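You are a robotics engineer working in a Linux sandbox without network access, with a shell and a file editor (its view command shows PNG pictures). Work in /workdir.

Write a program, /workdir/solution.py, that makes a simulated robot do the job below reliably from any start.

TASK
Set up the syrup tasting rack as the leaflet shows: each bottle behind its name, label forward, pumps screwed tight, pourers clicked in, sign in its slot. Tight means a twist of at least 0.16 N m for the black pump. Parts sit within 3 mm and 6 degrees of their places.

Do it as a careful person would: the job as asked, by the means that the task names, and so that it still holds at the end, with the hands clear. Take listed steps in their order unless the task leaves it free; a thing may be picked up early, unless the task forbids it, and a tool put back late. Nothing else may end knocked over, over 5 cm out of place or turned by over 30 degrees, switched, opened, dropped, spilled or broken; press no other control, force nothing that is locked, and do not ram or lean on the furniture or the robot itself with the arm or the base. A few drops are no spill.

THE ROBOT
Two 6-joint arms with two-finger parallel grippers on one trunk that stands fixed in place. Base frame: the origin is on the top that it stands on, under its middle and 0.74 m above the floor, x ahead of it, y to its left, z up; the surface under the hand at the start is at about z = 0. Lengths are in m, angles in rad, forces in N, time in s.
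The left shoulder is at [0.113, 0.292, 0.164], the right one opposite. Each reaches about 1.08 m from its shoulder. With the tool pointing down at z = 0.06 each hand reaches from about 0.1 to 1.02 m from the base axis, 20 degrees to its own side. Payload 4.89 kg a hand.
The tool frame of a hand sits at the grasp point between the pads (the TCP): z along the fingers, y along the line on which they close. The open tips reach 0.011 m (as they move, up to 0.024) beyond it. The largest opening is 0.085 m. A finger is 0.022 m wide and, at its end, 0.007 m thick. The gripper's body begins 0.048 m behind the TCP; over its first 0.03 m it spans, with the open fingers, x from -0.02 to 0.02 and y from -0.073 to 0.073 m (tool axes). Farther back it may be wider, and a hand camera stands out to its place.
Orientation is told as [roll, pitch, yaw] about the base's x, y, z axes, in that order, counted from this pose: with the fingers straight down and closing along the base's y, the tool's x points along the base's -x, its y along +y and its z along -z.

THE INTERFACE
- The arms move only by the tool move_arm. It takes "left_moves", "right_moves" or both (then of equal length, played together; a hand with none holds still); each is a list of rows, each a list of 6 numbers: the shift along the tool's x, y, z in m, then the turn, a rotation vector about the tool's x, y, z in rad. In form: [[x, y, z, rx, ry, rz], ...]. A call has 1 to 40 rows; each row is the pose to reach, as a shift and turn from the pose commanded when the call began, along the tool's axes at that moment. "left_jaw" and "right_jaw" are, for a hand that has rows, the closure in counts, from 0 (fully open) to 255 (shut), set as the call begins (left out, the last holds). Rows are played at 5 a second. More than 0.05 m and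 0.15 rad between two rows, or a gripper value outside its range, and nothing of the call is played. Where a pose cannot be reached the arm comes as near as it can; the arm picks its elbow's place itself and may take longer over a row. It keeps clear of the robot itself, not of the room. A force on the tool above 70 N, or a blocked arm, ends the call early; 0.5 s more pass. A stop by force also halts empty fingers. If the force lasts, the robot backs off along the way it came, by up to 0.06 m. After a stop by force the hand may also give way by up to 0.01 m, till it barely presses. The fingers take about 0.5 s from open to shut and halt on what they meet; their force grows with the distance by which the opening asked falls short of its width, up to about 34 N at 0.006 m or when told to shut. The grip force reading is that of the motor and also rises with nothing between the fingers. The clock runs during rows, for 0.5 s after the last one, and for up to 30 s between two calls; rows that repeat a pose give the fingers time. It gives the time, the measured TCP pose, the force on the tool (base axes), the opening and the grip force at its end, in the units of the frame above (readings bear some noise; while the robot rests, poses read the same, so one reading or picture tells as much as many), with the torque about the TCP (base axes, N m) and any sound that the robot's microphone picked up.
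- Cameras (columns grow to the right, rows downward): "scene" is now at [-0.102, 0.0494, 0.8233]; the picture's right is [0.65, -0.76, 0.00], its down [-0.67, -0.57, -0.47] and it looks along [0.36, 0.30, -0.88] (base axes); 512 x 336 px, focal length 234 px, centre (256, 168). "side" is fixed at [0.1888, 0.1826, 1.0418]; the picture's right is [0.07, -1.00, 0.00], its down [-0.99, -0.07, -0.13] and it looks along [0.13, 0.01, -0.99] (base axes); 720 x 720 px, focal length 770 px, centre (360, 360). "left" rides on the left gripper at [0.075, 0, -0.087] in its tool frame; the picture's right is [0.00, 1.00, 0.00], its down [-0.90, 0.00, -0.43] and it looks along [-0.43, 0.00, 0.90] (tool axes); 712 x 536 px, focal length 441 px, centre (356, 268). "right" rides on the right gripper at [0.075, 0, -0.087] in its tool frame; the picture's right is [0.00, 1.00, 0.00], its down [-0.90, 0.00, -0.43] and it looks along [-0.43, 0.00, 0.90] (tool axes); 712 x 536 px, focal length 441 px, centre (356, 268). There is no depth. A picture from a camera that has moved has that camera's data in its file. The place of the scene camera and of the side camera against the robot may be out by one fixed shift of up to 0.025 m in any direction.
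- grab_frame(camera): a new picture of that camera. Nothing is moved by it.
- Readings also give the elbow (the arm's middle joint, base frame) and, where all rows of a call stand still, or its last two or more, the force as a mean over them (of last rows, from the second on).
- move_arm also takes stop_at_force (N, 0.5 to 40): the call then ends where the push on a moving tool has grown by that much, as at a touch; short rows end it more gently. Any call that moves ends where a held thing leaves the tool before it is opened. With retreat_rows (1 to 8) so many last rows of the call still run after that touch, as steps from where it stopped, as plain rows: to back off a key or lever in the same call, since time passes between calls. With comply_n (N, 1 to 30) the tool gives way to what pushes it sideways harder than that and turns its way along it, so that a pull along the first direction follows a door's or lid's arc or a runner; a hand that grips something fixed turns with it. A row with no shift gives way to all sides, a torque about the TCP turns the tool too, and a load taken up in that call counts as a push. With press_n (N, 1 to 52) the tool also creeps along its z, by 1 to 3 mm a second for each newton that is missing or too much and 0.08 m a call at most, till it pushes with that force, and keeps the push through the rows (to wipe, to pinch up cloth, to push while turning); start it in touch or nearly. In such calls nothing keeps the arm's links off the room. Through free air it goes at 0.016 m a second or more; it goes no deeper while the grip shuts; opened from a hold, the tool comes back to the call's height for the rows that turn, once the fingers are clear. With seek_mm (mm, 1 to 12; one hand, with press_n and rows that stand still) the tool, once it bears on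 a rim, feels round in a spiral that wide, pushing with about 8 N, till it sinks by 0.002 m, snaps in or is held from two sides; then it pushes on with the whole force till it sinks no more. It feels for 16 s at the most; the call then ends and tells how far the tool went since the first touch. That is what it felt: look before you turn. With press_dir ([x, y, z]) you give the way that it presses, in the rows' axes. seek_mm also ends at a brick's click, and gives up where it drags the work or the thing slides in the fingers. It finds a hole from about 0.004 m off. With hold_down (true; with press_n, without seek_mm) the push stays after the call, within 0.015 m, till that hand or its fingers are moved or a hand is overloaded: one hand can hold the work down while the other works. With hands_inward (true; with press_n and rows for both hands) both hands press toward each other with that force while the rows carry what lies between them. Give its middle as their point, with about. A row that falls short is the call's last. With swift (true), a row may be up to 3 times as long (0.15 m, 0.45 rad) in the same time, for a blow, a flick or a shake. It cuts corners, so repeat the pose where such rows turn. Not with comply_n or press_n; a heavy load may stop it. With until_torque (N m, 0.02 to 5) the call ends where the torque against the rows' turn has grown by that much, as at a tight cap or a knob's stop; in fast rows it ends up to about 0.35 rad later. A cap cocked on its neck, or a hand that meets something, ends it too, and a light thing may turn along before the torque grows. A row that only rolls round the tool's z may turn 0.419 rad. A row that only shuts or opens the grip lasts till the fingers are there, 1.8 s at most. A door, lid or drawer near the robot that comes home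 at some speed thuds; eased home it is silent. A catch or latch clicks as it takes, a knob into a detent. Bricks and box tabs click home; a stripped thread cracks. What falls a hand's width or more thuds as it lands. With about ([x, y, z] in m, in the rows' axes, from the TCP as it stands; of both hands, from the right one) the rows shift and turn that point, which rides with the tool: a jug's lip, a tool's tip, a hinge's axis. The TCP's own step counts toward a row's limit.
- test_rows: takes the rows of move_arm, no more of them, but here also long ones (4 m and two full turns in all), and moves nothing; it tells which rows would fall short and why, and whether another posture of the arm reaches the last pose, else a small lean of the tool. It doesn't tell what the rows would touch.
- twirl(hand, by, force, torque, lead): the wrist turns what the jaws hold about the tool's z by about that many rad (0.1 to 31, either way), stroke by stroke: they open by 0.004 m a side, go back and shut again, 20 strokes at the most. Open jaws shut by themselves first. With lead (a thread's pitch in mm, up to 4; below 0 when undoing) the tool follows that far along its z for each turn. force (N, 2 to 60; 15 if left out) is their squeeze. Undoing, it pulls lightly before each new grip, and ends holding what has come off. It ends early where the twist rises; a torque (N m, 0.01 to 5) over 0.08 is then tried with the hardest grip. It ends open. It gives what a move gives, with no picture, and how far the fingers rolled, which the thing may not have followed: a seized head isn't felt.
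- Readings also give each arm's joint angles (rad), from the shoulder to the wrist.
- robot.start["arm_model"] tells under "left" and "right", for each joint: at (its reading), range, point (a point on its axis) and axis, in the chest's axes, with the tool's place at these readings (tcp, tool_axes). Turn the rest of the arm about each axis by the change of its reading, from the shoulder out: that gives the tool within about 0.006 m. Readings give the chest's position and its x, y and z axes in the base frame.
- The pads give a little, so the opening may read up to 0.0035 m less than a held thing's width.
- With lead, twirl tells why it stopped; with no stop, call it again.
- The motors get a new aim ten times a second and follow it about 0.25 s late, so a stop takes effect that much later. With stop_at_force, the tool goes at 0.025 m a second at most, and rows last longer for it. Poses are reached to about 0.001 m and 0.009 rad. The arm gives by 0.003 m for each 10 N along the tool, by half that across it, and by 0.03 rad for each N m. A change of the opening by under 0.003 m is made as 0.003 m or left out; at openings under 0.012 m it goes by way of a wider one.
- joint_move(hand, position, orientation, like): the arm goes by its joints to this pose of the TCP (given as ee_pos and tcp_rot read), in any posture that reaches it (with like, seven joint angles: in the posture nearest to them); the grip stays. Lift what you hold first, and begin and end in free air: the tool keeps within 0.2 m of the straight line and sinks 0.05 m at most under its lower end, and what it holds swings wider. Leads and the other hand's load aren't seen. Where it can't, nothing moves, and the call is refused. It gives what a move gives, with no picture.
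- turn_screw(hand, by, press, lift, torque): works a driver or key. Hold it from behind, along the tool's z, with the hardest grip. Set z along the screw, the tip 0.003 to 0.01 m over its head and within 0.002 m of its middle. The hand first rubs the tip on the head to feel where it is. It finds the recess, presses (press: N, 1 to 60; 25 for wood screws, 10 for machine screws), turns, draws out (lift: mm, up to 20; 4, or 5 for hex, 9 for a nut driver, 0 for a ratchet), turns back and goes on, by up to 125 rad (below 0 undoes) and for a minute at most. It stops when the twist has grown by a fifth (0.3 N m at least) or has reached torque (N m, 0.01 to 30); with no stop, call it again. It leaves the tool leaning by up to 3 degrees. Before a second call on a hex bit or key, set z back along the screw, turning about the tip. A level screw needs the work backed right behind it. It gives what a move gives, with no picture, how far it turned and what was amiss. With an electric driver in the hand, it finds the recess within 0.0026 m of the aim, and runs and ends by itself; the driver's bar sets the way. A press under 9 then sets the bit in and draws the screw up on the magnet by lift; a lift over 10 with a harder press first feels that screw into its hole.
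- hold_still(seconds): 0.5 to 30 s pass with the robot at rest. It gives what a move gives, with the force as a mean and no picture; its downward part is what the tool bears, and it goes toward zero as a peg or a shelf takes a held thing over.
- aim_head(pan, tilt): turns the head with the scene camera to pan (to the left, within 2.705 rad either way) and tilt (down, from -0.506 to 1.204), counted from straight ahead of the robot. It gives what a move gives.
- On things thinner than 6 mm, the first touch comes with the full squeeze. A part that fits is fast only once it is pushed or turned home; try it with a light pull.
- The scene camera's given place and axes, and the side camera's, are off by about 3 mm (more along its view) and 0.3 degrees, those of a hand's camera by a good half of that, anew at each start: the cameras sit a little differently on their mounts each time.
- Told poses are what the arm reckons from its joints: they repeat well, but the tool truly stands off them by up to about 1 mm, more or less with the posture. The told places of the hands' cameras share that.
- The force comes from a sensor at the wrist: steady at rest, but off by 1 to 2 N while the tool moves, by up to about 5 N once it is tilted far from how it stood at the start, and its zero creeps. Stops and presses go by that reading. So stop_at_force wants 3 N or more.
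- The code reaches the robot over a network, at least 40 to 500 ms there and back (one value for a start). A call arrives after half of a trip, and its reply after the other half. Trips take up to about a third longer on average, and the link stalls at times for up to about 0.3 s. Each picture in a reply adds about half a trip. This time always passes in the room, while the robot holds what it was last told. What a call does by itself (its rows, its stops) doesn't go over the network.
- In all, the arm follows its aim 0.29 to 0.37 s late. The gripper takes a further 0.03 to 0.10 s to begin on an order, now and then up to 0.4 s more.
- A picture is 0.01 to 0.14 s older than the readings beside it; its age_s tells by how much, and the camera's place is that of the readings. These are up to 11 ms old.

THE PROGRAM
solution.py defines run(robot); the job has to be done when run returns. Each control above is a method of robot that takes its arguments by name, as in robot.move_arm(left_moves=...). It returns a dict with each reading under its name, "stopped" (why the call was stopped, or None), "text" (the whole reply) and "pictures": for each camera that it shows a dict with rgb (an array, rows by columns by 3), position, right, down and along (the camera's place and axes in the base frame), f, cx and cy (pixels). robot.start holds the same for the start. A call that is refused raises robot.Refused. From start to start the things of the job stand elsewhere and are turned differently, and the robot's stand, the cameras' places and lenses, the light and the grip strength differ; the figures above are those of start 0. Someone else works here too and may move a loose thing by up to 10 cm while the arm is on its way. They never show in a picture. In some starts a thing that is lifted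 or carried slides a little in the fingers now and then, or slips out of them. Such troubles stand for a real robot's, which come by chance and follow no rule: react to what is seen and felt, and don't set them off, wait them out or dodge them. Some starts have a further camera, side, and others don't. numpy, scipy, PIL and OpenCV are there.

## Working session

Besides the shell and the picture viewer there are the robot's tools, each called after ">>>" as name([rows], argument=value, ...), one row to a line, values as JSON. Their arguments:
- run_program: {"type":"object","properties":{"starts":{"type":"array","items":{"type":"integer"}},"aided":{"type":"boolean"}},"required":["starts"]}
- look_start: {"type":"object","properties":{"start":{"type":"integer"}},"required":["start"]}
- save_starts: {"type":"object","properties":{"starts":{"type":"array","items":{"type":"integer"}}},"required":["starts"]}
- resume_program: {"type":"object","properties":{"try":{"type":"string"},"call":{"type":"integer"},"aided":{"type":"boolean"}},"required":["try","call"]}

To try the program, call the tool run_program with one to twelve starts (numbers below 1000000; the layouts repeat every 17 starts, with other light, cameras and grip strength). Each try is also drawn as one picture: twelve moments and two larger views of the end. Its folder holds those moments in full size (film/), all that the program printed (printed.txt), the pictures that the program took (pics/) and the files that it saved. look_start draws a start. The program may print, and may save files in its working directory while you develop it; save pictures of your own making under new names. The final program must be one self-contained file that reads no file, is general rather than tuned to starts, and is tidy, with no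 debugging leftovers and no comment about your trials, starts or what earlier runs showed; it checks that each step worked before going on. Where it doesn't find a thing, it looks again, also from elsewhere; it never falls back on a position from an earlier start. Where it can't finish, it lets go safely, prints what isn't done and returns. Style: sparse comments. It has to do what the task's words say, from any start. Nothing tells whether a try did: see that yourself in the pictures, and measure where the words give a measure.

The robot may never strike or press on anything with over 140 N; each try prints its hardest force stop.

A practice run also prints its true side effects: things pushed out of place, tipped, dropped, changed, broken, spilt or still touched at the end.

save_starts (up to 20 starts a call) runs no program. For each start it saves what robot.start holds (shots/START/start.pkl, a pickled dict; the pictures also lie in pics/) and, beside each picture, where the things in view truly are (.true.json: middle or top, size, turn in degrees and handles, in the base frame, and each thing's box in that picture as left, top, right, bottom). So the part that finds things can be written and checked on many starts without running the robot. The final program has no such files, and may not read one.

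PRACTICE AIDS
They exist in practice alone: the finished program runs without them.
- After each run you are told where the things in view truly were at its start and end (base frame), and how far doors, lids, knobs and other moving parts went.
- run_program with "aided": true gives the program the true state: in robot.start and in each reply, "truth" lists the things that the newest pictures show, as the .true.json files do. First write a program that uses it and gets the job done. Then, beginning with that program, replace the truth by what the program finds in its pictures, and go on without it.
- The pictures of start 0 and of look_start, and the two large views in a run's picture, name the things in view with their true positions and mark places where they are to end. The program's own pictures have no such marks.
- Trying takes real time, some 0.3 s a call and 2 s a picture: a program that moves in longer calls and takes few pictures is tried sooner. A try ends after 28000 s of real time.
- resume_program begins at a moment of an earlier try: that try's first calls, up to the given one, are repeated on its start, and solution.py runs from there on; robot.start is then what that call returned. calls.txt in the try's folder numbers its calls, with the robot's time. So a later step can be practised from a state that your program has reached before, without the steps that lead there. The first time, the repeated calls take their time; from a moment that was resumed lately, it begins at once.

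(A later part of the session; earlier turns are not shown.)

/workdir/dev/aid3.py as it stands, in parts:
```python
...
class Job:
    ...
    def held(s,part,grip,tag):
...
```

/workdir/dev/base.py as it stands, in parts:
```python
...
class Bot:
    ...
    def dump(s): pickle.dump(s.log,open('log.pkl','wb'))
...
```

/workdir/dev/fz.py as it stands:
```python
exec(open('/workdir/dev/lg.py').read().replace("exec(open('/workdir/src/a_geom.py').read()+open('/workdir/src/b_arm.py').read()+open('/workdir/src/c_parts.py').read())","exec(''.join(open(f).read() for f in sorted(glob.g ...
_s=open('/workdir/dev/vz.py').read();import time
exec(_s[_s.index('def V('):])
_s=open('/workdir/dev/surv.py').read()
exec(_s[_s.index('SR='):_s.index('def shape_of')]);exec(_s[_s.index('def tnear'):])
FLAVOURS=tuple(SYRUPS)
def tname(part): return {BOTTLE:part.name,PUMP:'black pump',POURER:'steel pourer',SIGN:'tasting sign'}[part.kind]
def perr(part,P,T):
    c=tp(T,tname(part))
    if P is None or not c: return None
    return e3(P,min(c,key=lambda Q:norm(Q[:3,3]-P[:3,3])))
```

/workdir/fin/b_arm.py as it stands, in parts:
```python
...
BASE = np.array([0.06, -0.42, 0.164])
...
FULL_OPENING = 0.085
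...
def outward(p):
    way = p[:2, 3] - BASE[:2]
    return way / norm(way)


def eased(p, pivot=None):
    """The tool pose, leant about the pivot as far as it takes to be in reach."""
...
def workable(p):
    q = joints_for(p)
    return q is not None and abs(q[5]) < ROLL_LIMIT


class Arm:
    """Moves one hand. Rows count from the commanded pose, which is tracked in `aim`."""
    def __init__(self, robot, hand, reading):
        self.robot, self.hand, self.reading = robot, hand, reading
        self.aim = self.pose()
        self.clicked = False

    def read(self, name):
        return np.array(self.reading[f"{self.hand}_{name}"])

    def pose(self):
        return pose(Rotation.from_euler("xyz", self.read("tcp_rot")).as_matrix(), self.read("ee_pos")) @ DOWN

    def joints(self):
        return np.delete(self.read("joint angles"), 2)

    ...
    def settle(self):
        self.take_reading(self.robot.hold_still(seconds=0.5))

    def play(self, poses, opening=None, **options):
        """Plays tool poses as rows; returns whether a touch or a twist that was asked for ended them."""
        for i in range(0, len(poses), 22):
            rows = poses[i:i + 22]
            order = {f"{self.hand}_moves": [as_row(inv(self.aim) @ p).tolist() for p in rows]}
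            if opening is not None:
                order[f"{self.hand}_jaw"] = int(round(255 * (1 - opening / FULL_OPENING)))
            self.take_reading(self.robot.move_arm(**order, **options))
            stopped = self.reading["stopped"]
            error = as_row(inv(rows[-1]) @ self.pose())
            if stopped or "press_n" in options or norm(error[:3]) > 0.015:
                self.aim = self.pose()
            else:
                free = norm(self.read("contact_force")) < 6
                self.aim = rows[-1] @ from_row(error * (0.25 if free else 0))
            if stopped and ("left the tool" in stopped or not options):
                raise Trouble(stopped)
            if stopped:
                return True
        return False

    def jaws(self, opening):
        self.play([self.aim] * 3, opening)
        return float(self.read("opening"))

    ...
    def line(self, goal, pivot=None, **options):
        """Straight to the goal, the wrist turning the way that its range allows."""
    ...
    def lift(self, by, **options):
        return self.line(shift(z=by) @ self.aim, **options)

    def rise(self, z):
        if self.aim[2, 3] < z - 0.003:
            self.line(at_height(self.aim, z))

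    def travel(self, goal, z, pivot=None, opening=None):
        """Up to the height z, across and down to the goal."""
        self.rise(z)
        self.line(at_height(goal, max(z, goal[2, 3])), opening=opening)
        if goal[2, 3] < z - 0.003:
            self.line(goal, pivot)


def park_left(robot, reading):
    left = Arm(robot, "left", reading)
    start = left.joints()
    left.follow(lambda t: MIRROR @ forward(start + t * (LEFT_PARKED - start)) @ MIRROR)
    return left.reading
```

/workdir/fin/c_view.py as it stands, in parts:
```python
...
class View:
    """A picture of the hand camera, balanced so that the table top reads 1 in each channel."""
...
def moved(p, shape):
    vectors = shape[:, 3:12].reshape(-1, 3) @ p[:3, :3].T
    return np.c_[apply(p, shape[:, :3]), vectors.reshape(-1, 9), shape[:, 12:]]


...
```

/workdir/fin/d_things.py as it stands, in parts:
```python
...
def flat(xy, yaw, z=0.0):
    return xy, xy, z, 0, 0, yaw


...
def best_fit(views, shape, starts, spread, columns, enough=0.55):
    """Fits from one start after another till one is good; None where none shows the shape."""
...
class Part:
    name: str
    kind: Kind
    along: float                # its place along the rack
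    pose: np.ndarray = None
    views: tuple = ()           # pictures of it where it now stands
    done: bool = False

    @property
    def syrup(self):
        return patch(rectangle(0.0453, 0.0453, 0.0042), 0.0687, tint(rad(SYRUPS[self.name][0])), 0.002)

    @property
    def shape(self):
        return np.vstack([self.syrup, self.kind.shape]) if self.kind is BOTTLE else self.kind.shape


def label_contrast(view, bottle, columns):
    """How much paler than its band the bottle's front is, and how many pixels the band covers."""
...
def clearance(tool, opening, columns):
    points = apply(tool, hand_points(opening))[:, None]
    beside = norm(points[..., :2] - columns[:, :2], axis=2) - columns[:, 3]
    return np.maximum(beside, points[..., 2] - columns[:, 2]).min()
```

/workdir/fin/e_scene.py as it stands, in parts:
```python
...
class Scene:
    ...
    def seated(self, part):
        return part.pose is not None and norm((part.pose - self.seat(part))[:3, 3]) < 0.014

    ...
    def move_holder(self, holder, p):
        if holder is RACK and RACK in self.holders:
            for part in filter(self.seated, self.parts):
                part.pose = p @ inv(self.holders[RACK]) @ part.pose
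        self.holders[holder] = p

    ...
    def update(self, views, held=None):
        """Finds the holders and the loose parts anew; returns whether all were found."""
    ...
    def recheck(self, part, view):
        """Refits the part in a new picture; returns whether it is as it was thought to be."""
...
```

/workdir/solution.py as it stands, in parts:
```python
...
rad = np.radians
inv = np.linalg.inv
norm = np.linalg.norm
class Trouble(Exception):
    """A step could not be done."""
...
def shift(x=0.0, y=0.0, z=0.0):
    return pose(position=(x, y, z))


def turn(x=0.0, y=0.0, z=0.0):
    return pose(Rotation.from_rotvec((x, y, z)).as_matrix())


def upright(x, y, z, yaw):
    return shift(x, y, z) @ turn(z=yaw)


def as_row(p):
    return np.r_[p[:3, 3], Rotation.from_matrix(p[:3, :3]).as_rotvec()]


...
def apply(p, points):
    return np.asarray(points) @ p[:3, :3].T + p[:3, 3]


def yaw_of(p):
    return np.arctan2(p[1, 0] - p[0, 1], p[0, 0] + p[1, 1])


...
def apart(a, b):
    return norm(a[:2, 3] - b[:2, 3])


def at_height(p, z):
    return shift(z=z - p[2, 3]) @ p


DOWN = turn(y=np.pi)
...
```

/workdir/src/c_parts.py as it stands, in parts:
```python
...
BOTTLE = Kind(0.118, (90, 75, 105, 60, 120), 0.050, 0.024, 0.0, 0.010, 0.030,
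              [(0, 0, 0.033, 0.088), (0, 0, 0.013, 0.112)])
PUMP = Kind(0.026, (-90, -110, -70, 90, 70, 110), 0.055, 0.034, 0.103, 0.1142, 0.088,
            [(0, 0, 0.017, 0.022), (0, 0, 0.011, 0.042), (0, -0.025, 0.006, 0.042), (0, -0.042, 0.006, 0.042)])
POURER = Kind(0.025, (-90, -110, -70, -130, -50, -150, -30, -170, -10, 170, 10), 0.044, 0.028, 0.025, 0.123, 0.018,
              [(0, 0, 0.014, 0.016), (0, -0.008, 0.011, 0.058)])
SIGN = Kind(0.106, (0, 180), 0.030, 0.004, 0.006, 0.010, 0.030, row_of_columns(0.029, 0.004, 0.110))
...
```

```bash
cd /workdir && cat > fin/f_job.py <<'E'


# ---------------------------------------------------------------- the job

HOVER_Z, CROSS_Z = 0.20, 0.24
SURVEY_CENTRE = (0.33, 0.19, 0.45)
CAMERA_IN_TOOL = shift(0.075, 0, -0.087)
NUDGES = ((0, 0), (0, 0), (0.0013, 0), (-0.0013, 0), (0, 0.002), (0, -0.002), (0.0026, 0), (-0.0026, 0))
THREAD_TURNS, THREAD_PITCH, TIGHT = 3, 0.003, 0.3


class Job:
    def __init__(self, robot):
        self.robot, self.scene = robot, Scene()
        self.arm = Arm(robot, "right", park_left(robot, robot.aim_head(pan=-0.6, tilt=1.0)))
        self.held = self.grip = None
        self.spots = []

    # ------------------------------------------------------------ looking

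    def look(self):
        self.arm.settle()
        picture = self.robot.grab_frame(camera="right")["pictures"]["right"]
        return View(picture, self.arm.pose(), float(self.arm.read("opening")), self.scene.mount)

    def survey(self, wanted=None):
        """Looks at the table from rings of places till the wanted part, or else every part, is found."""
        for radius, phase in ((0.16, 0.0), (0.22, 0.5), (0.09, 0.25)):
            views = []
            for angle in 0.4 - (np.arange(7) + phase) * 2 * np.pi / 7:
                camera = upright(*SURVEY_CENTRE, angle) @ shift(x=-radius) @ turn(y=0.24) @ DOWN
                tool = camera @ inv(CAMERA_IN_TOOL)
                if workable(eased(tool)):
                    self.arm.travel(tool, 0.3, opening=None if self.held else FULL_OPENING)
                    views.append(self.look())
            if self.scene.update(views, self.held) or (wanted and wanted.pose is not None):
                return
        if RACK not in self.scene.holders:
            raise Trouble("the rack is not to be seen")

    def check_rack(self, view):
        scene = self.scene
        p = best_fit([view], RACK.shape, [scene.holders[RACK]], flat(0.0015, 0.004), scene.columns(RACK))
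        if p is None:
            self.survey()
        else:
            scene.move_holder(RACK, p)
        return p is not None

    def check_hold(self, view):
        """The tool's pose in the held part's frame, as the picture shows it."""
        part = self.held
        tool, share, _ = fit([view], moved(inv(self.grip), part.shape), view.tool, part.kind.play)
        if share < 0.3:
            raise Trouble("it is not seen in the fingers")
        part.pose = tool @ inv(self.grip)
        return inv(part.pose) @ view.tool

    # ------------------------------------------------------------ taking

    def choose_grip(self, part, places):
        """The first of its grips that the arm can make at all these places with room to spare."""
        kind, columns = part.kind, self.scene.columns(part)

        def merit(grip):
            if not all(workable(shift(z=0.02 * (kind is BOTTLE and p is part.pose)) @ p @ grip) for p in places):
                return -1.0
            room = min(clearance(p @ grip, kind.opening, columns[norm(columns[:, :2] - p[:2, 3], axis=1) > 0.005])
                       for p in places)
            return min(room, 0.008) - 0.0005 * [g is grip for g in kind.grips].index(True)
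        grip = max(kind.grips, key=merit)
        return grip if merit(grip) > -1 else None

    def far_grip(self, part):
        """A grip on a bottle's neck with the hand leant toward the arm's base."""
        out = outward(part.pose)
        neck = upright(*apply(part.pose, (0, 0, 0.106)), np.arctan2(-out[1], -out[0]) + 0.17)
        for lean in np.arange(0.15, 0.85, 0.05):
            tool = neck @ turn(y=lean) @ shift(z=0.012) @ DOWN
            if part.kind is BOTTLE and workable(shift(z=0.12) @ tool):
                return inv(part.pose) @ tool
        raise Trouble("it is out of reach")

    def take(self, part):
        """Picks the part up; returns whether the grip suits its place in the rack."""
        arm, scene, kind = self.arm, self.scene, part.kind
        for _ in range(8):
            grip = self.choose_grip(part, [part.pose, scene.seat(part)])
            suits = grip is not None
            grip = grip if suits else self.far_grip(part)
            start = part.pose
            arm.travel(at_height(start @ grip, HOVER_Z), CROSS_Z, opening=kind.opening)
            if not scene.recheck(part, self.look()) and (suits or apart(start, part.pose) > 0.004):
                continue
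            grip = grip if suits else self.far_grip(part)
            tool = part.pose @ grip
            if arm.line(tool, step=0.01, stop_at_force=5):
                raise Trouble("the hand met something")
            if scene.recheck(part, self.look()) or (not suits and apart(start, part.pose) < 0.004):
                break
        else:
            raise Trouble("it keeps moving")
        self.close_on(part, grip if suits else self.far_grip(part))
        self.spots += [part.pose] * (kind is BOTTLE and not scene.seated(part))
        arm.lift(kind.depth + 0.01, step=0.012)
        return suits

    def close_on(self, part, grip):
        self.arm.line(part.pose @ grip)
        opening = self.arm.jaws(0.0)
        if abs(opening - part.kind.width) > 0.004:
            raise Trouble("the fingers did not close on it")
        self.held, self.grip, self.source = part, grip, part.pose

    def release(self):
        self.arm.jaws(self.held.kind.opening)
        self.held = None
        self.arm.rise(HOVER_Z)

    # ------------------------------------------------------------ setting down

    def carry_height(self):
        part = self.held
        return self.scene.top(part) + self.grip[2, 3] + (0 if part.kind in (BOTTLE, SIGN) else part.kind.depth) + 0.02

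    def lower(self, goal, hold, pivot=None):
        """Lowers the held part till it bears; returns whether it got down to the goal."""
        arm, kind = self.arm, self.held.kind
        arm.line(shift(z=kind.depth + 0.006) @ goal @ hold, pivot)
        arm.line(shift(z=-0.008) @ goal @ hold, pivot, step=0.006, stop_at_force=kind.touch)
        self.held.pose = arm.pose() @ inv(hold)
        return self.held.pose[2, 3] - goal[2, 3] < 0.005

    def set_nearer(self, part):
        """Stands the held bottle where another one stood, within easy reach."""
        columns = self.scene.columns(part)
        for spot in sorted(self.spots, key=lambda p: norm(p[:2, 3] - BASE[:2])):
            goal = shift(*(spot - self.source)[:2, 3]) @ self.source
            room = (norm(columns[:, :2] - spot[:2, 3], axis=1) - columns[:, 3]).min()
            if room > 0.04 and workable(goal @ self.grip) and clearance(goal @ self.grip, part.kind.opening, columns) > 0:
                self.arm.travel(shift(z=0.04) @ goal @ self.grip, self.carry_height())
                if self.lower(goal, self.grip):
                    part.pose, part.views = goal, ()
                    return self.release()
        raise Trouble("there is no room to set it nearer")

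    def insert(self, part):
        arm, scene, kind = self.arm, self.scene, part.kind
        hold, height = self.grip, self.carry_height()
        above = shift(y=0.012 * (kind is SIGN), z=kind.depth + 0.015)
        for nudge in NUDGES:
            arm.travel(scene.seat(part) @ above @ hold, height, at_height(scene.seat(part), kind.mouth))
            view = self.look()
            hold = self.check_hold(view)
            if kind is BOTTLE and label_contrast(view, part.pose, ())[0] < 0.07:
                raise Trouble("its label is not on the side that was expected")
            if not self.check_rack(view):
                continue
            goal = scene.seat(part) @ shift(*nudge)
            arm.clicked, height = False, 0.0
            if self.lower(goal, hold, at_height(goal, kind.mouth)):
                return
            arm.lift(0.005)
        raise Trouble("it does not go in")

    # ------------------------------------------------------------ making fast

    def inspect(self, part):
        """Looks at a part in the rack; returns the grip used for that and its error of pose."""
        seat = self.scene.seat(part)
        grip = self.choose_grip(part, [seat])
        if grip is None:
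            raise Trouble("its place is out of reach")
        self.arm.travel(at_height(seat @ grip, HOVER_Z), CROSS_Z, opening=part.kind.opening)
        view = self.look()
        self.check_rack(view)
        self.scene.recheck(part, view)
        return grip, as_row(inv(self.scene.seat(part)) @ part.pose)

    def regrip(self, part, grip):
        if self.arm.line(part.pose @ grip, step=0.01, stop_at_force=6):
            raise Trouble("the hand met something")
        self.close_on(part, grip)

    def align(self, part):
        """Takes hold of a part that lies on its bottle's neck, turned to the front."""
        arm = self.arm
        for _ in range(4):
            grip, error = self.inspect(part)
            self.regrip(part, grip)
            if abs(error[5]) < rad(2.3):
                return
            arm.lift(0.006)
            arm.line(shift(z=0.006) @ part.pose @ turn(z=-error[5]) @ grip)
            arm.lift(-0.012, step=0.004, stop_at_force=4)
            part.pose = part.pose @ turn(z=-error[5])
            self.release()
        raise Trouble("it cannot be turned to the front")

    def screw(self, part):
        """Turns the held pump down in half turns, then feels that it is tight."""
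        arm, axis = self.arm, part.pose
        end = np.clip(arm.joints()[5] + np.pi / 2, np.pi - 2.95, 2.95)
        turned, full = 0.0, 2 * np.pi * THREAD_TURNS
        while True:
            roll, start = arm.joints()[5], arm.aim
            by = min(end - roll, full - turned + 0.3)
            count = int(by / (0.2 if by > full - turned - 0.5 else 0.4)) + 1
            rows = [start @ turn(z=by * k / count) for k in range(1, count + 1)]
            stopped = arm.play(rows, press_n=4, until_torque=0.12)
            turned += arm.joints()[5] - roll
            if stopped or turned > full - 0.3:
                break
            sunk = THREAD_PITCH * turned / (2 * np.pi)
            tool = upright(*axis[:2, 3], PUMP.seat + self.grip[2, 3] - sunk, yaw_of(arm.aim @ DOWN)) @ DOWN
            arm.play([arm.aim] * 3 + [eased(shift(z=z) @ tool) for z in (0.021, 0.042)], PUMP.opening)
            arm.line(shift(z=0.042) @ tool @ turn(z=-np.pi))
            if arm.line(tool @ turn(z=-np.pi), step=0.01, stop_at_force=6):
                raise Trouble("the hand met something")
            arm.jaws(0.0)
        for _ in range(20):
            arm.line(arm.aim @ turn(z=0.035))
            twist = abs(arm.read("torque")[2])
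            if twist > 0.4:
                break
        arm.line(arm.aim @ turn(z=-0.05))
        self.release()
        if twist < TIGHT:
            raise Trouble("it does not come tight")

    def click_in(self, part):
        """Pushes the held pourer home, with the fingertips if the grip slips."""
        arm = self.arm
        for _ in range(6):
            if not arm.clicked:
                arm.lift(-0.002)
        self.release()
        if arm.clicked:
            return
        grip, _ = self.inspect(part)
        arm.jaws(0.014)
        arm.line(shift(z=0.008) @ part.pose @ grip, step=0.004, stop_at_force=25)
        arm.rise(HOVER_Z)
        if not arm.clicked:
            raise Trouble("it does not click in")

    def finish(self, part):
        if part.kind is POURER:
            if not self.held:
                self.align(part)
            self.click_in(part)
        elif self.held:
            self.release()
        if part.kind is PUMP:
            self.align(part)
            self.screw(part)
        _, error = self.inspect(part)
        if norm(error[:2]) > 0.003 or abs(error[5]) > rad(6):
            raise Trouble("it is not in its place")
        part.done = True

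    # ------------------------------------------------------------ the whole

    def let_go(self):
        """Puts back what is still in the fingers, opens them and draws the hand up."""
        arm, part = self.arm, self.held
        arm.settle()
        if part and arm.read("opening") > part.kind.width - 0.004 and "left the tool" not in str(arm.stopped):
            if apart(arm.aim, self.source @ self.grip) > 0.01:
                arm.travel(shift(z=part.kind.depth + 0.01) @ self.source @ self.grip, self.carry_height())
            arm.line(shift(z=-0.008) @ self.source @ self.grip, step=0.006, stop_at_force=5)
        arm.jaws(max(float(arm.read("opening")), part.kind.opening if part else 0.03))
        self.held = None
        arm.rise(CROSS_Z)

    def do(self, part):
        for attempt in range(6):
            try:
                if attempt or part.pose is None:
                    self.survey(part)
                if part.pose is None:
                    raise Trouble("it is not to be seen")
                if not self.scene.seated(part):
                    if not self.take(part):
                        self.set_nearer(part)
                        if not self.take(part):
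                            raise Trouble("it is out of reach")
                    self.insert(part)
                return self.finish(part)
            except Trouble as trouble:
                print(f"{part.name}: {trouble}")
                self.let_go()

    def work(self):
        self.survey()
        parts = self.scene.parts
        bottles = sorted(parts[:5], key=lambda part: 9 if part.pose is None else norm(part.pose[:2, 3] - BASE[:2]))
        for part in bottles + parts[5:]:
            if all(bottle.done for bottle in bottles if bottle is not part and bottle.along == part.along):
                self.do(part)
        self.arm.travel(upright(*SURVEY_CENTRE[:2], 0.33, yaw_of(self.arm.aim @ DOWN)) @ DOWN, 0.3)


def run(robot):
    job = Job(robot)
    try:
        job.work()
    except Trouble as trouble:
        print(f"Stopped: {trouble}")
    undone = [part.name for part in job.scene.parts if not part.done]
    print("Not done: " + ", ".join(undone) if undone else "The rack is set up.")
E
python - <<'E'
s=open('/workdir/fin/b_arm.py').read()
s=s.replace("        self.clicked = False\n","        self.clicked, self.stopped = False, None\n").replace('stopped = self.reading["stopped"]','stopped = self.stopped = self.reading["stopped"]')
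s=s.replace('("left the tool" in stopped or not options)','("left the tool" in stopped or not {"stop_at_force", "until_torque"} & set(options))')
open('/workdir/fin/b_arm.py','w').write(s)
E
cat > dev/wrap.py <<'E'


# ======== dev only
import pickle,sys,traceback,time as _time
def truth_pose(t):
    n=t['name'];c=t['centre'];P=upright(*c,rad(t['yaw']))
    if 'bottle' in n: return P@shift(z=-0.056)
    if n=='black pump': return P@shift(0,0.014,0.0195)
    if n=='steel pourer': return P@shift(0,0.0015,-0.020)
    if n=='tasting sign': return P@shift(z=-0.055)
    return at_height(P,0)
LOG=[];EV=[];JOB=[None]
np.set_printoptions(precision=1,suppress=True,linewidth=170)
def ev(*a):
    EV.append('%6.1f '%JOB[0].arm.reading['time']+' '.join(str(x) for x in a))
class Spy:
    def __init__(s,r): s.r=r;s.n=0
    def __getattr__(s,k):
        v=getattr(s.r,k)
        if not callable(v) or k=='Refused': return v
        def f(**kw):
            s.n+=1;o=v(**kw)
            if k=='grab_frame': s.last=o
            elif JOB[0] is not None:
                h=[l for l in o['text'].splitlines() if l.startswith('heard')]
                if h or o.get('stopped'): ev('   call',s.n,k,(o.get('stopped') or '')[:70],h,np.array(o['right_ee_pos'])*1000,o['right_contact_force'])
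            return o
        return f
_look=Job.look
def look(s):
    v=_look(s);g=s.robot.last;pic=dict(g['pictures']['right']);pic['rgb']=cv2.imencode('.png',pic['rgb'])[1]
    tag=sys._getframe(1).f_code.co_name;tag=sys._getframe(2).f_code.co_name if tag=='w' else tag
    LOG.append(dict(tag=tag,cam='right',pic=pic,tool=v.tool,opening=float(s.arm.read('opening')),truth=g.get('truth',[]),part=CUR[0],held=s.held and s.held.name,grip=s.grip,mount=s.scene.mount,call=s.robot.n,
        poses={p.name:p.pose for p in s.scene.parts},holders={h.name:p for h,p in s.scene.holders.items()}))
    return v
Job.look=look;CUR=[None]
def terr(part):
    n={BOTTLE:part.name,PUMP:'black pump',POURER:'steel pourer',SIGN:'tasting sign'}[part.kind]
    c=[t for t in LOG[-1]['truth'] if n in t['name']]
    if not c or part.pose is None: return None
    t=min(c,key=lambda t:norm(truth_pose(t)[:3,3]-part.pose[:3,3]));d=as_row(inv(truth_pose(t))@part.pose);return np.r_[d[:3]*1000,np.degrees(d[5]),t['tilt']]
def mm(r): return np.r_[r[:3]*1000,np.degrees(r[3:])]
def spy(cls,name,after):
    f=getattr(cls,name)
    def w(s,*a,**k):
        try: r=f(s,*a,**k)
        except Trouble as e: ev(name,'raised',e);raise
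        after(s,r,*a);return r
    setattr(cls,name,w)
_do=Job.do
def do(s,part): CUR[0]=part.name;ev('==',part.name,'call',s.robot.n);_do(s,part)
Job.do=do
_init=Job.__init__
def init(s,r): _init(s,r);JOB[0]=s
Job.__init__=init
spy(Scene,'update',lambda s,r,*a:ev('update',r,len(s.holders),'mount',mm(as_row(s.mount)),[p.name for p in s.parts if p.pose is None],'pic',len(LOG)-1))
spy(Scene,'recheck',lambda s,r,p,v:ev('recheck',r,terr(p),'pic',len(LOG)-1))
spy(Job,'check_hold',lambda s,r,v:ev('hold',mm(as_row(inv(r)@s.grip)),terr(s.held),'pic',len(LOG)-1))
_mh=Scene.move_holder
def mh(s,h,p):
    if h is RACK and h in s.holders and JOB[0]: ev('rack',mm(as_row(inv(s.holders[h])@p))[[0,1,5]])
    _mh(s,h,p)
Scene.move_holder=mh
spy(Job,'lower',lambda s,r,g,*a:ev('lower',r,mm(as_row(inv(g)@s.held.pose))))
spy(Job,'inspect',lambda s,r,p:ev('inspect',mm(r[1])[[0,1,2,5]]))
spy(Job,'screw',lambda s,r,p:ev('screwed'))
_run=run
def run(robot):
    try: _run(Spy(robot))
    except Exception: traceback.print_exc(file=sys.stdout)
    finally:
        pickle.dump(LOG,open('log.pkl','wb'));open('events.txt','w').write('\n'.join(EV)+'\n')
        if JOB[0]: print('t',JOB[0].arm.reading['time'],'calls',JOB[0].robot.n,'pics',len(LOG),'failed lowers',sum('lower False' in e for e in EV))
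E
cat > build.sh <<'E'
#!/bin/sh
cd /workdir; cat fin/[a-z]_*.py $1 > solution.py && python -c "exec(open('solution.py').read())" && wc -l solution.py
E
chmod +x build.sh; ./build.sh dev/wrap.py
```

```text
1127 solution.py
```

>>> run_program(starts=[111,112], aided=true)

```text
start 111: the program ran to its end; ended at 875 s after 499 calls; force stops 0; side effects: none; picture: runs/022_start111/film.png
truly, at the start (base frame, m): tasting rack middle [0.218, 0.285, 0.02], turned -148.0 degrees; rose sample bottle middle [0.432, 0.271, 0.056], turned -135.0 degrees; mint sample bottle middle [0.423, 0.101, 0.056], turned 165.0 degrees; mango sample bottle middle [0.358, 0.188, 0.056], turned -135.0 degrees; blueberry sample bottle middle [0.48, 0.336, 0.056], turned -124.0 degrees; caramel sample bottle middle [0.515, 0.162, 0.056], turned -126.0 degrees; tasting sign middle [0.19, 0.043, 0.061], turned -129.0 degrees; black pump middle [0.293, 0.008, 0.084], turned 54.0 degrees; black pump middle [0.254, -0.048, 0.084], turned 54.0 degrees; black pump middle [0.214, -0.103, 0.084], turned 54.0 degrees; steel pourer middle [0.297, 0.152, 0.045], turned -134.0 degrees; steel pourer middle [0.251, 0.105, 0.045], turned -134.0 degrees; leaflet middle [0.605, -0.001, 0.133], turned -125.0 degrees; pourer block middle [0.275, 0.127, 0.013], turned -134.0 degrees; pump stand middle [0.242, -0.039, 0.052], turned -36.0 degrees
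truly, at the end (base frame, m): tasting rack middle [0.219, 0.285, 0.02], turned -148.0 degrees; rose sample bottle middle [0.37, 0.381, 0.066], turned -148.0 degrees; mint sample bottle middle [0.31, 0.343, 0.066], turned -148.0 degrees; mango sample bottle middle [0.249, 0.304, 0.066], turned -148.0 degrees; blueberry sample bottle middle [0.188, 0.266, 0.066], turned -148.0 degrees; caramel sample bottle middle [0.127, 0.227, 0.066], turned -148.0 degrees; tasting sign middle [0.064, 0.187, 0.065], turned -148.0 degrees; black pump middle [0.119, 0.239, 0.086], turned -148.0 degrees; black pump middle [0.241, 0.316, 0.086], turned -148.0 degrees; black pump middle [0.363, 0.393, 0.086], turned -148.0 degrees; steel pourer middle [0.187, 0.267, 0.142], turned -147.0 degrees; steel pourer middle [0.309, 0.345, 0.142], turned -147.0 degrees; pourer block middle [0.276, 0.127, 0.013], turned -134.0 degrees; sign rest middle [0.191, 0.042, 0.013], turned -129.0 degrees; pump stand middle [0.242, -0.039, 0.052], turned -36.0 degrees; leaflet middle [0.605, -0.001, 0.133], turned -125.0 degrees
The rack is set up.
t 875.0 calls 499 pics 55 failed lowers 0

start 112: the program ran to its end; ended at 868 s after 526 calls; force stops 0; side effects: none; picture: runs/022_start112/film.png
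truly, at the start (base frame, m): tasting rack middle [0.22, 0.274, 0.02], turned -145.0 degrees; rose sample bottle middle [0.397, 0.267, 0.056], turned -129.0 degrees; mint sample bottle middle [0.457, 0.168, 0.056], turned 69.0 degrees; mango sample bottle middle [0.347, 0.215, 0.056], turned -130.0 degrees; blueberry sample bottle middle [0.473, 0.329, 0.056], turned -145.0 degrees; caramel sample bottle middle [0.557, 0.198, 0.056], turned -141.0 degrees; tasting sign middle [0.147, -0.014, 0.061], turned -138.0 degrees; black pump middle [0.39, 0.096, 0.084], turned 68.0 degrees; black pump middle [0.364, 0.033, 0.084], turned 68.0 degrees; black pump middle [0.339, -0.03, 0.084], turned 68.0 degrees; steel pourer middle [0.3, 0.143, 0.045], turned -135.0 degrees; steel pourer middle [0.253, 0.096, 0.045], turned -135.0 degrees; pump stand middle [0.351, 0.038, 0.052], turned -22.0 degrees; leaflet middle [0.588, -0.062, 0.133], turned -133.0 degrees; pourer block middle [0.277, 0.118, 0.013], turned -135.0 degrees; sign rest middle [0.147, -0.014, 0.013], turned -138.0 degrees
truly, at the end (base frame, m): tasting rack middle [0.22, 0.274, 0.02], turned -145.0 degrees; rose sample bottle middle [0.368, 0.376, 0.066], turned -146.0 degrees; mint sample bottle middle [0.309, 0.337, 0.066], turned -145.0 degrees; mango sample bottle middle [0.25, 0.294, 0.066], turned -146.0 degrees; blueberry sample bottle middle [0.19, 0.254, 0.066], turned -145.0 degrees; caramel sample bottle middle [0.131, 0.212, 0.066], turned -146.0 degrees; tasting sign middle [0.07, 0.17, 0.065], turned -145.0 degrees; black pump middle [0.123, 0.224, 0.086], turned -147.0 degrees; black pump middle [0.242, 0.306, 0.086], turned -145.0 degrees; black pump middle [0.36, 0.388, 0.086],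 turned -145.0 degrees; steel pourer middle [0.189, 0.255, 0.142], turned -144.0 degrees; steel pourer middle [0.308, 0.338, 0.142], turned -146.0 degrees; pourer block middle [0.277, 0.118, 0.013], turned -135.0 degrees; pump stand middle [0.351, 0.038, 0.052], turned -22.0 degrees; sign rest middle [0.147, -0.013, 0.013], turned -138.0 degrees; leaflet middle [0.588, -0.062, 0.133], turned -133.0 degrees
The rack is set up.
t 867.8 calls 526 pics 60 failed lowers 0
```

```bash
cd /workdir && cat runs/022_start111/events.txt | cut -c1-170
```

```text
  39.1 update True 4 mount [ 0.7 -0.6 -3.6 -0.3 -0.  -0. ] [] pic 5
  39.1 == mint call 22
  54.9 recheck True [ 0.6  0.1  0.  -0.2  0. ] pic 6
  60.4 recheck True [ 0.5  0.2  0.  -0.2  0. ] pic 7
  72.0 hold [-0.5 -0.4  1.6  0.   0.1 -0. ] [ 0.4  0.4 -1.1  0.4  0. ] pic 8
  72.0 rack [-0.1 -0.4  0.1]
  73.4    call 40 move_arm stopped in row 8 (right hand): the force on the tool changed by as muc [] [309.4 343.1 128.4] [1.2, -0.4, -1.4]
  76.2 lower True [-0.7 -0.2 -1.2 -0.1 -0.   0.2]
  83.7 rack [-0.1 -0.1 -0. ]
  83.7 recheck True [ 0.4 -0.1 -1.2 -0.1  0. ] pic 9
  83.7 inspect [-0.3 -0.6 -1.2  0.4]
  83.7 == mango call 47
  89.5 recheck True [ 1.7 -0.2 -0.   0.1  0. ] pic 10
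  95.1 recheck True [ 1.7  0.2 -0.   0.1  0. ] pic 11
 105.9 hold [-0.1 -0.4  0.2 -0.  -0.   0.3] [ 0.9 -0.   0.   0.3  1. ] pic 12
 105.9 rack [ 0.2 -0.2  0. ]
 107.2    call 65 move_arm stopped in row 8 (right hand): the force on the tool changed by as muc [] [248.  304.4 128.3] [0.2, -0.2, -3.2]
 109.9 lower True [-1.  -0.6  0.1 -0.1  0.4 -0.2]
 117.4 rack [-0.1  0.1  0. ]
 117.4 recheck True [ 0.7 -0.6  0.1  0.7  0. ] pic 13
 117.4 inspect [-0.5 -0.4  0.1  0.2]
 117.4 == caramel call 72
 124.0 recheck True [ 0.9 -1.1  0.   0.   0. ] pic 14
 129.6 recheck True [ 0.9 -0.8  0.   0.2  0. ] pic 15
 141.6 hold [-0.4 -0.6  1.1  0.   0.2  0. ] [ 1.2  0.4 -1.2  0.5  0. ] pic 16
 141.6 rack [-0.2 -0.4 -0. ]
 143.0    call 90 move_arm stopped in row 8 (right hand): the force on the tool changed by as muc [] [126.8 228.  128.3] [0.3, -0.8, -1.4]
 145.6 lower True [-0.1 -0.4 -0.8  0.1 -0.2 -0. ]
 153.2 rack [-0.3  0.1 -0. ]
 153.2 recheck True [ 0.8  1.1 -0.8  0.3  0. ] pic 17
 153.2 inspect [ 0.6 -0.4 -0.8 -0.2]
 153.2 == rose call 97
 159.7 recheck True [ 0.6 -0.4 -0.   0.2  0. ] pic 18
 165.2 recheck True [ 0.7 -0.2  0.   0.1  0. ] pic 19
 176.2 hold [-0.2 -0.6  0.3  0.1  0.  -0.1] [ 0.8 -0.1  0.4  0.6  0. ] pic 20
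 176.2 rack [ 0.1  0.8 -0.1]
 177.5    call 115 move_arm stopped in row 8 (right hand): the force on the tool changed by as muc [] [370.7 380.9 129. ] [-0.1, -0.2, -2.0]
 180.2 lower True [-0.3  0.4  0.7  0.1  0.1 -0.2]
 188.2 rack [ 0.2 -0.2  0. ]
 188.2 recheck True [ 1.1 -0.3  0.7  0.2  0. ] pic 21
 188.2 inspect [-0.2  0.1  0.7 -0.3]
 188.2 == blueberry call 122
 194.1 recheck True [ 0.9 -1.4 -0.   0.2  0. ] pic 22
 199.6 recheck True [ 1.1 -0.8 -0.   0.3  0. ] pic 23
 211.4 hold [ 0.  -0.7  0.4  0.1  0.   0.2] [ 0.6  0.1 -0.7  0.2  0. ] pic 24
 211.4 rack [ 0.6 -0.7  0. ]
 212.9    call 140 move_arm stopped in row 8 (right hand): the force on the tool changed by as muc [] [187.  265.3 128.1] [0.1, 0.1, -2.2]
 215.6 lower True [ 0.  -0.2 -0.3 -0.   0.1 -0.2]
 223.1 rack [-0.2 -0.   0.1]
 223.1 recheck True [ 0.7  0.7 -0.3  0.1  0. ] pic 25
 223.1 inspect [-0.   0.  -0.3 -0.5]
 223.1 == rose pump call 147
 230.1 recheck True [-1.2  1.  -0.5  0.4  0. ] pic 26
 235.2 recheck True [-1.2  0.9 -0.5  0.1  0. ] pic 27
 251.9 hold [ 1.  -0.5 -0.2 -0.  -1.4 -0.5] [-0.3  2.   0.6  0.2  0. ] pic 28
 251.9 rack [-1.5  2.1 -0.1]
 253.4    call 166 move_arm stopped in row 17 (right hand): the force on the tool changed by as mu [] [370.4 380.7 141.2] [0.6, -0.3, 0.8]
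 258.2 lower True [ 0.  -0.1  1.2 -0.3 -0.2  0.1]
 265.8 rack [0.  0.3 0. ]
 265.8 recheck True [-0.1  2.1  0.2  0.5  0. ] pic 29
 265.8 inspect [ 0.1  0.6  0.5 -0. ]
 369.9    call 213 move_arm stopped in row 9 (right hand): the torque grew by the amount asked; th [] [372.1 378.8 131.8] [-0.8, 0.3, 0.7]
 385.8 screwed
 390.4 rack [ 0.1 -0.2  0. ]
 390.4 recheck True [0.1 1.9 0.9 0.4 0. ] pic 30
 390.4 inspect [ 0.2  0.6 -7.8 -0.2]
 390.4 == mango pump call 230
 400.5 recheck True [-1.2  1.3 -0.5  0.3  0. ] pic 31
 405.6 recheck True [-0.9  1.3 -0.5 -0.1  0. ] pic 32
 421.2 hold [ 1.  -0.4 -0.   0.  -0.6 -0.1] [ 0.1  1.4  0.3 -0.5  1. ] pic 33
 421.2 rack [ 0.1 -0.3 -0.1]
 422.5    call 250 move_arm stopped in row 18 (right hand): the force on the tool changed by as mu [] [249.1 303.3 140.7] [0.8, -0.1, 1.6]
 427.3 lower True [-0.3  0.1  0.5 -0.4  0.1  0.1]
 434.8 rack [-0.1  0.1  0.1]
 434.8 recheck True [ 0.3  2.   0.8 -0.2  0. ] pic 34
 434.8 inspect [-0.4  0.6  1.1  0.3]
 540.7    call 297 move_arm stopped in row 9 (right hand): the torque grew by the amount asked; th [] [249.9 301.9 131.1] [-1.0, 0.8, 0.9]
 557.3 screwed
 562.0 rack [ 0.1 -0.1 -0. ]
 562.0 recheck True [-0.1  2.9  1.9  0.3  0. ] pic 35
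 562.0 inspect [ 0.2  1.1 -6.8 -0.2]
 562.0 == caramel pump call 315
 572.2 recheck True [-1.3 -0.  -0.5  0.3  0. ] pic 36
 577.3 recheck True [-1.3 -0.  -0.5  0.3  0. ] pic 37
 592.7 hold [ 0.6 -0.   1.6  0.   0.7  0.9] [-0.3  1.2 -1.1 -0.3  0. ] pic 38
 592.7 rack [ 0.  -0.1 -0.1]
 594.0    call 335 move_arm stopped in row 17 (right hand): the force on the tool changed by as mu [] [128.3 226.4 141.2] [0.1, 1.0, 0.8]
 598.9 lower True [-0.8  0.1 -0.6  0.1  0.1 -0.2]
 606.4 rack [-0.  -0.  -0.1]
 606.4 recheck True [-0.6  1.7  0.1  0.1  0. ] pic 39
 606.4 inspect [-1.1  0.4  0.4  0.8]
 711.6    call 382 move_arm stopped in row 8 (right hand): the torque grew by the amount asked; th [] [128.3 225.7 131.6] [-0.5, 1.1, 2.0]
 730.4 screwed
 735.0 rack [-0.2  0.3 -0.1]
 735.0 recheck True [-0.5  2.9  1.1  0.1  0. ] pic 40
 735.0 inspect [ 0.3  0.8 -7.6 -0.1]
 735.0 == mint pourer call 402
 740.6 recheck False [-0.6  0.8 -0.   7.8  0. ] pic 41
 747.0 recheck False [ 0.4  1.7 -0.  -0.1  0. ] pic 42
 753.1 recheck True [ 0.3  1.9 -0.   3.1  0. ] pic 43
 761.5 recheck True [ 0.6  1.5 -0.  -0.5  0. ] pic 44
 772.0 hold [ 1.1 -1.1 -1.7 -0.   0.3  0.5] [ 0.8  2.   1.7 -0.1  0. ] pic 45
 772.0 rack [0.6 0.2 0.2]
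 773.4    call 430 move_arm stopped in row 6 (right hand): the force on the tool changed by as muc [] [309.4 342.1 148.4] [0.7, -0.7, 1.6]
 775.4 lower True [-0.   0.2  2.1  0.2 -0.2 -0.1]
 779.5    call 435 move_arm  ['heard: snap'] [309.3 342.3 147.1] [-1.2, -4.0, 18.7]
 789.4 rack [-0.4  0.1  0.1]
 789.4 recheck True [ 0.3  2.5  1.8 -0.   0. ] pic 46
 789.4 inspect [-0.5  0.   0.8  0.4]
 789.4 == blueberry pourer call 442
 795.4 recheck True [ 0.4  2.2  0.  -0.8  0. ] pic 47
 803.6 recheck True [ 0.3  1.7  0.  -3.7  0. ] pic 48
 814.0 hold [-1.4 -0.6 -0.2 -0.   0.3 -3.1] [-0.9  0.8 -0.4 -0.4  0. ] pic 49
 814.0 rack [ 0.1 -0.7 -0.1]
 815.3    call 460 move_arm stopped in row 6 (right hand): the force on the tool changed by as muc [] [188.6 263.4 147.9] [1.5, 0.2, 1.8]
 817.4 lower True [-0.2 -0.6  0.1  0.1  0.1  0. ]
 820.5    call 464 move_arm  ['heard: snap'] [188.7 263.9 147.4] [0.0, -3.0, 17.5]
 829.4 rack [-0.2  0.1 -0. ]
 829.4 recheck True [-0.   1.1 -0.4 -3.3  0. ] pic 50
 829.4 inspect [ 0.1 -0.7 -1.4 -2.7]
 829.4 == sign call 471
 836.3 recheck True [ 1.5  0.9  0.  -0.3  0. ] pic 51
 842.1 recheck True [ 1.5  0.8  0.  -0.2  0. ] pic 52
 853.3 hold [-1.6 -0.9 -0.1  0.1  0.6 -0.2] [ 0.9  1.7  0.2 -0.2  0. ] pic 53
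 853.3 rack [ 0.5 -0.5 -0. ]
 854.6    call 489 move_arm stopped in row 8 (right hand): the force on the tool changed by as muc [] [ 62.4 185.7 115.7] [1.2, -0.2, 2.2]
 857.2 lower True [ 0.2 -0.2 -0.2 -0.1 -0.2  0.2]
 870.9 rack [-1. -1. -0.]
 870.9 recheck True [ 0.  -0.3 -0.2  0.6  0. ] pic 54
 870.9 inspect [ 0.3 -0.5 -0.2  0.2]
```

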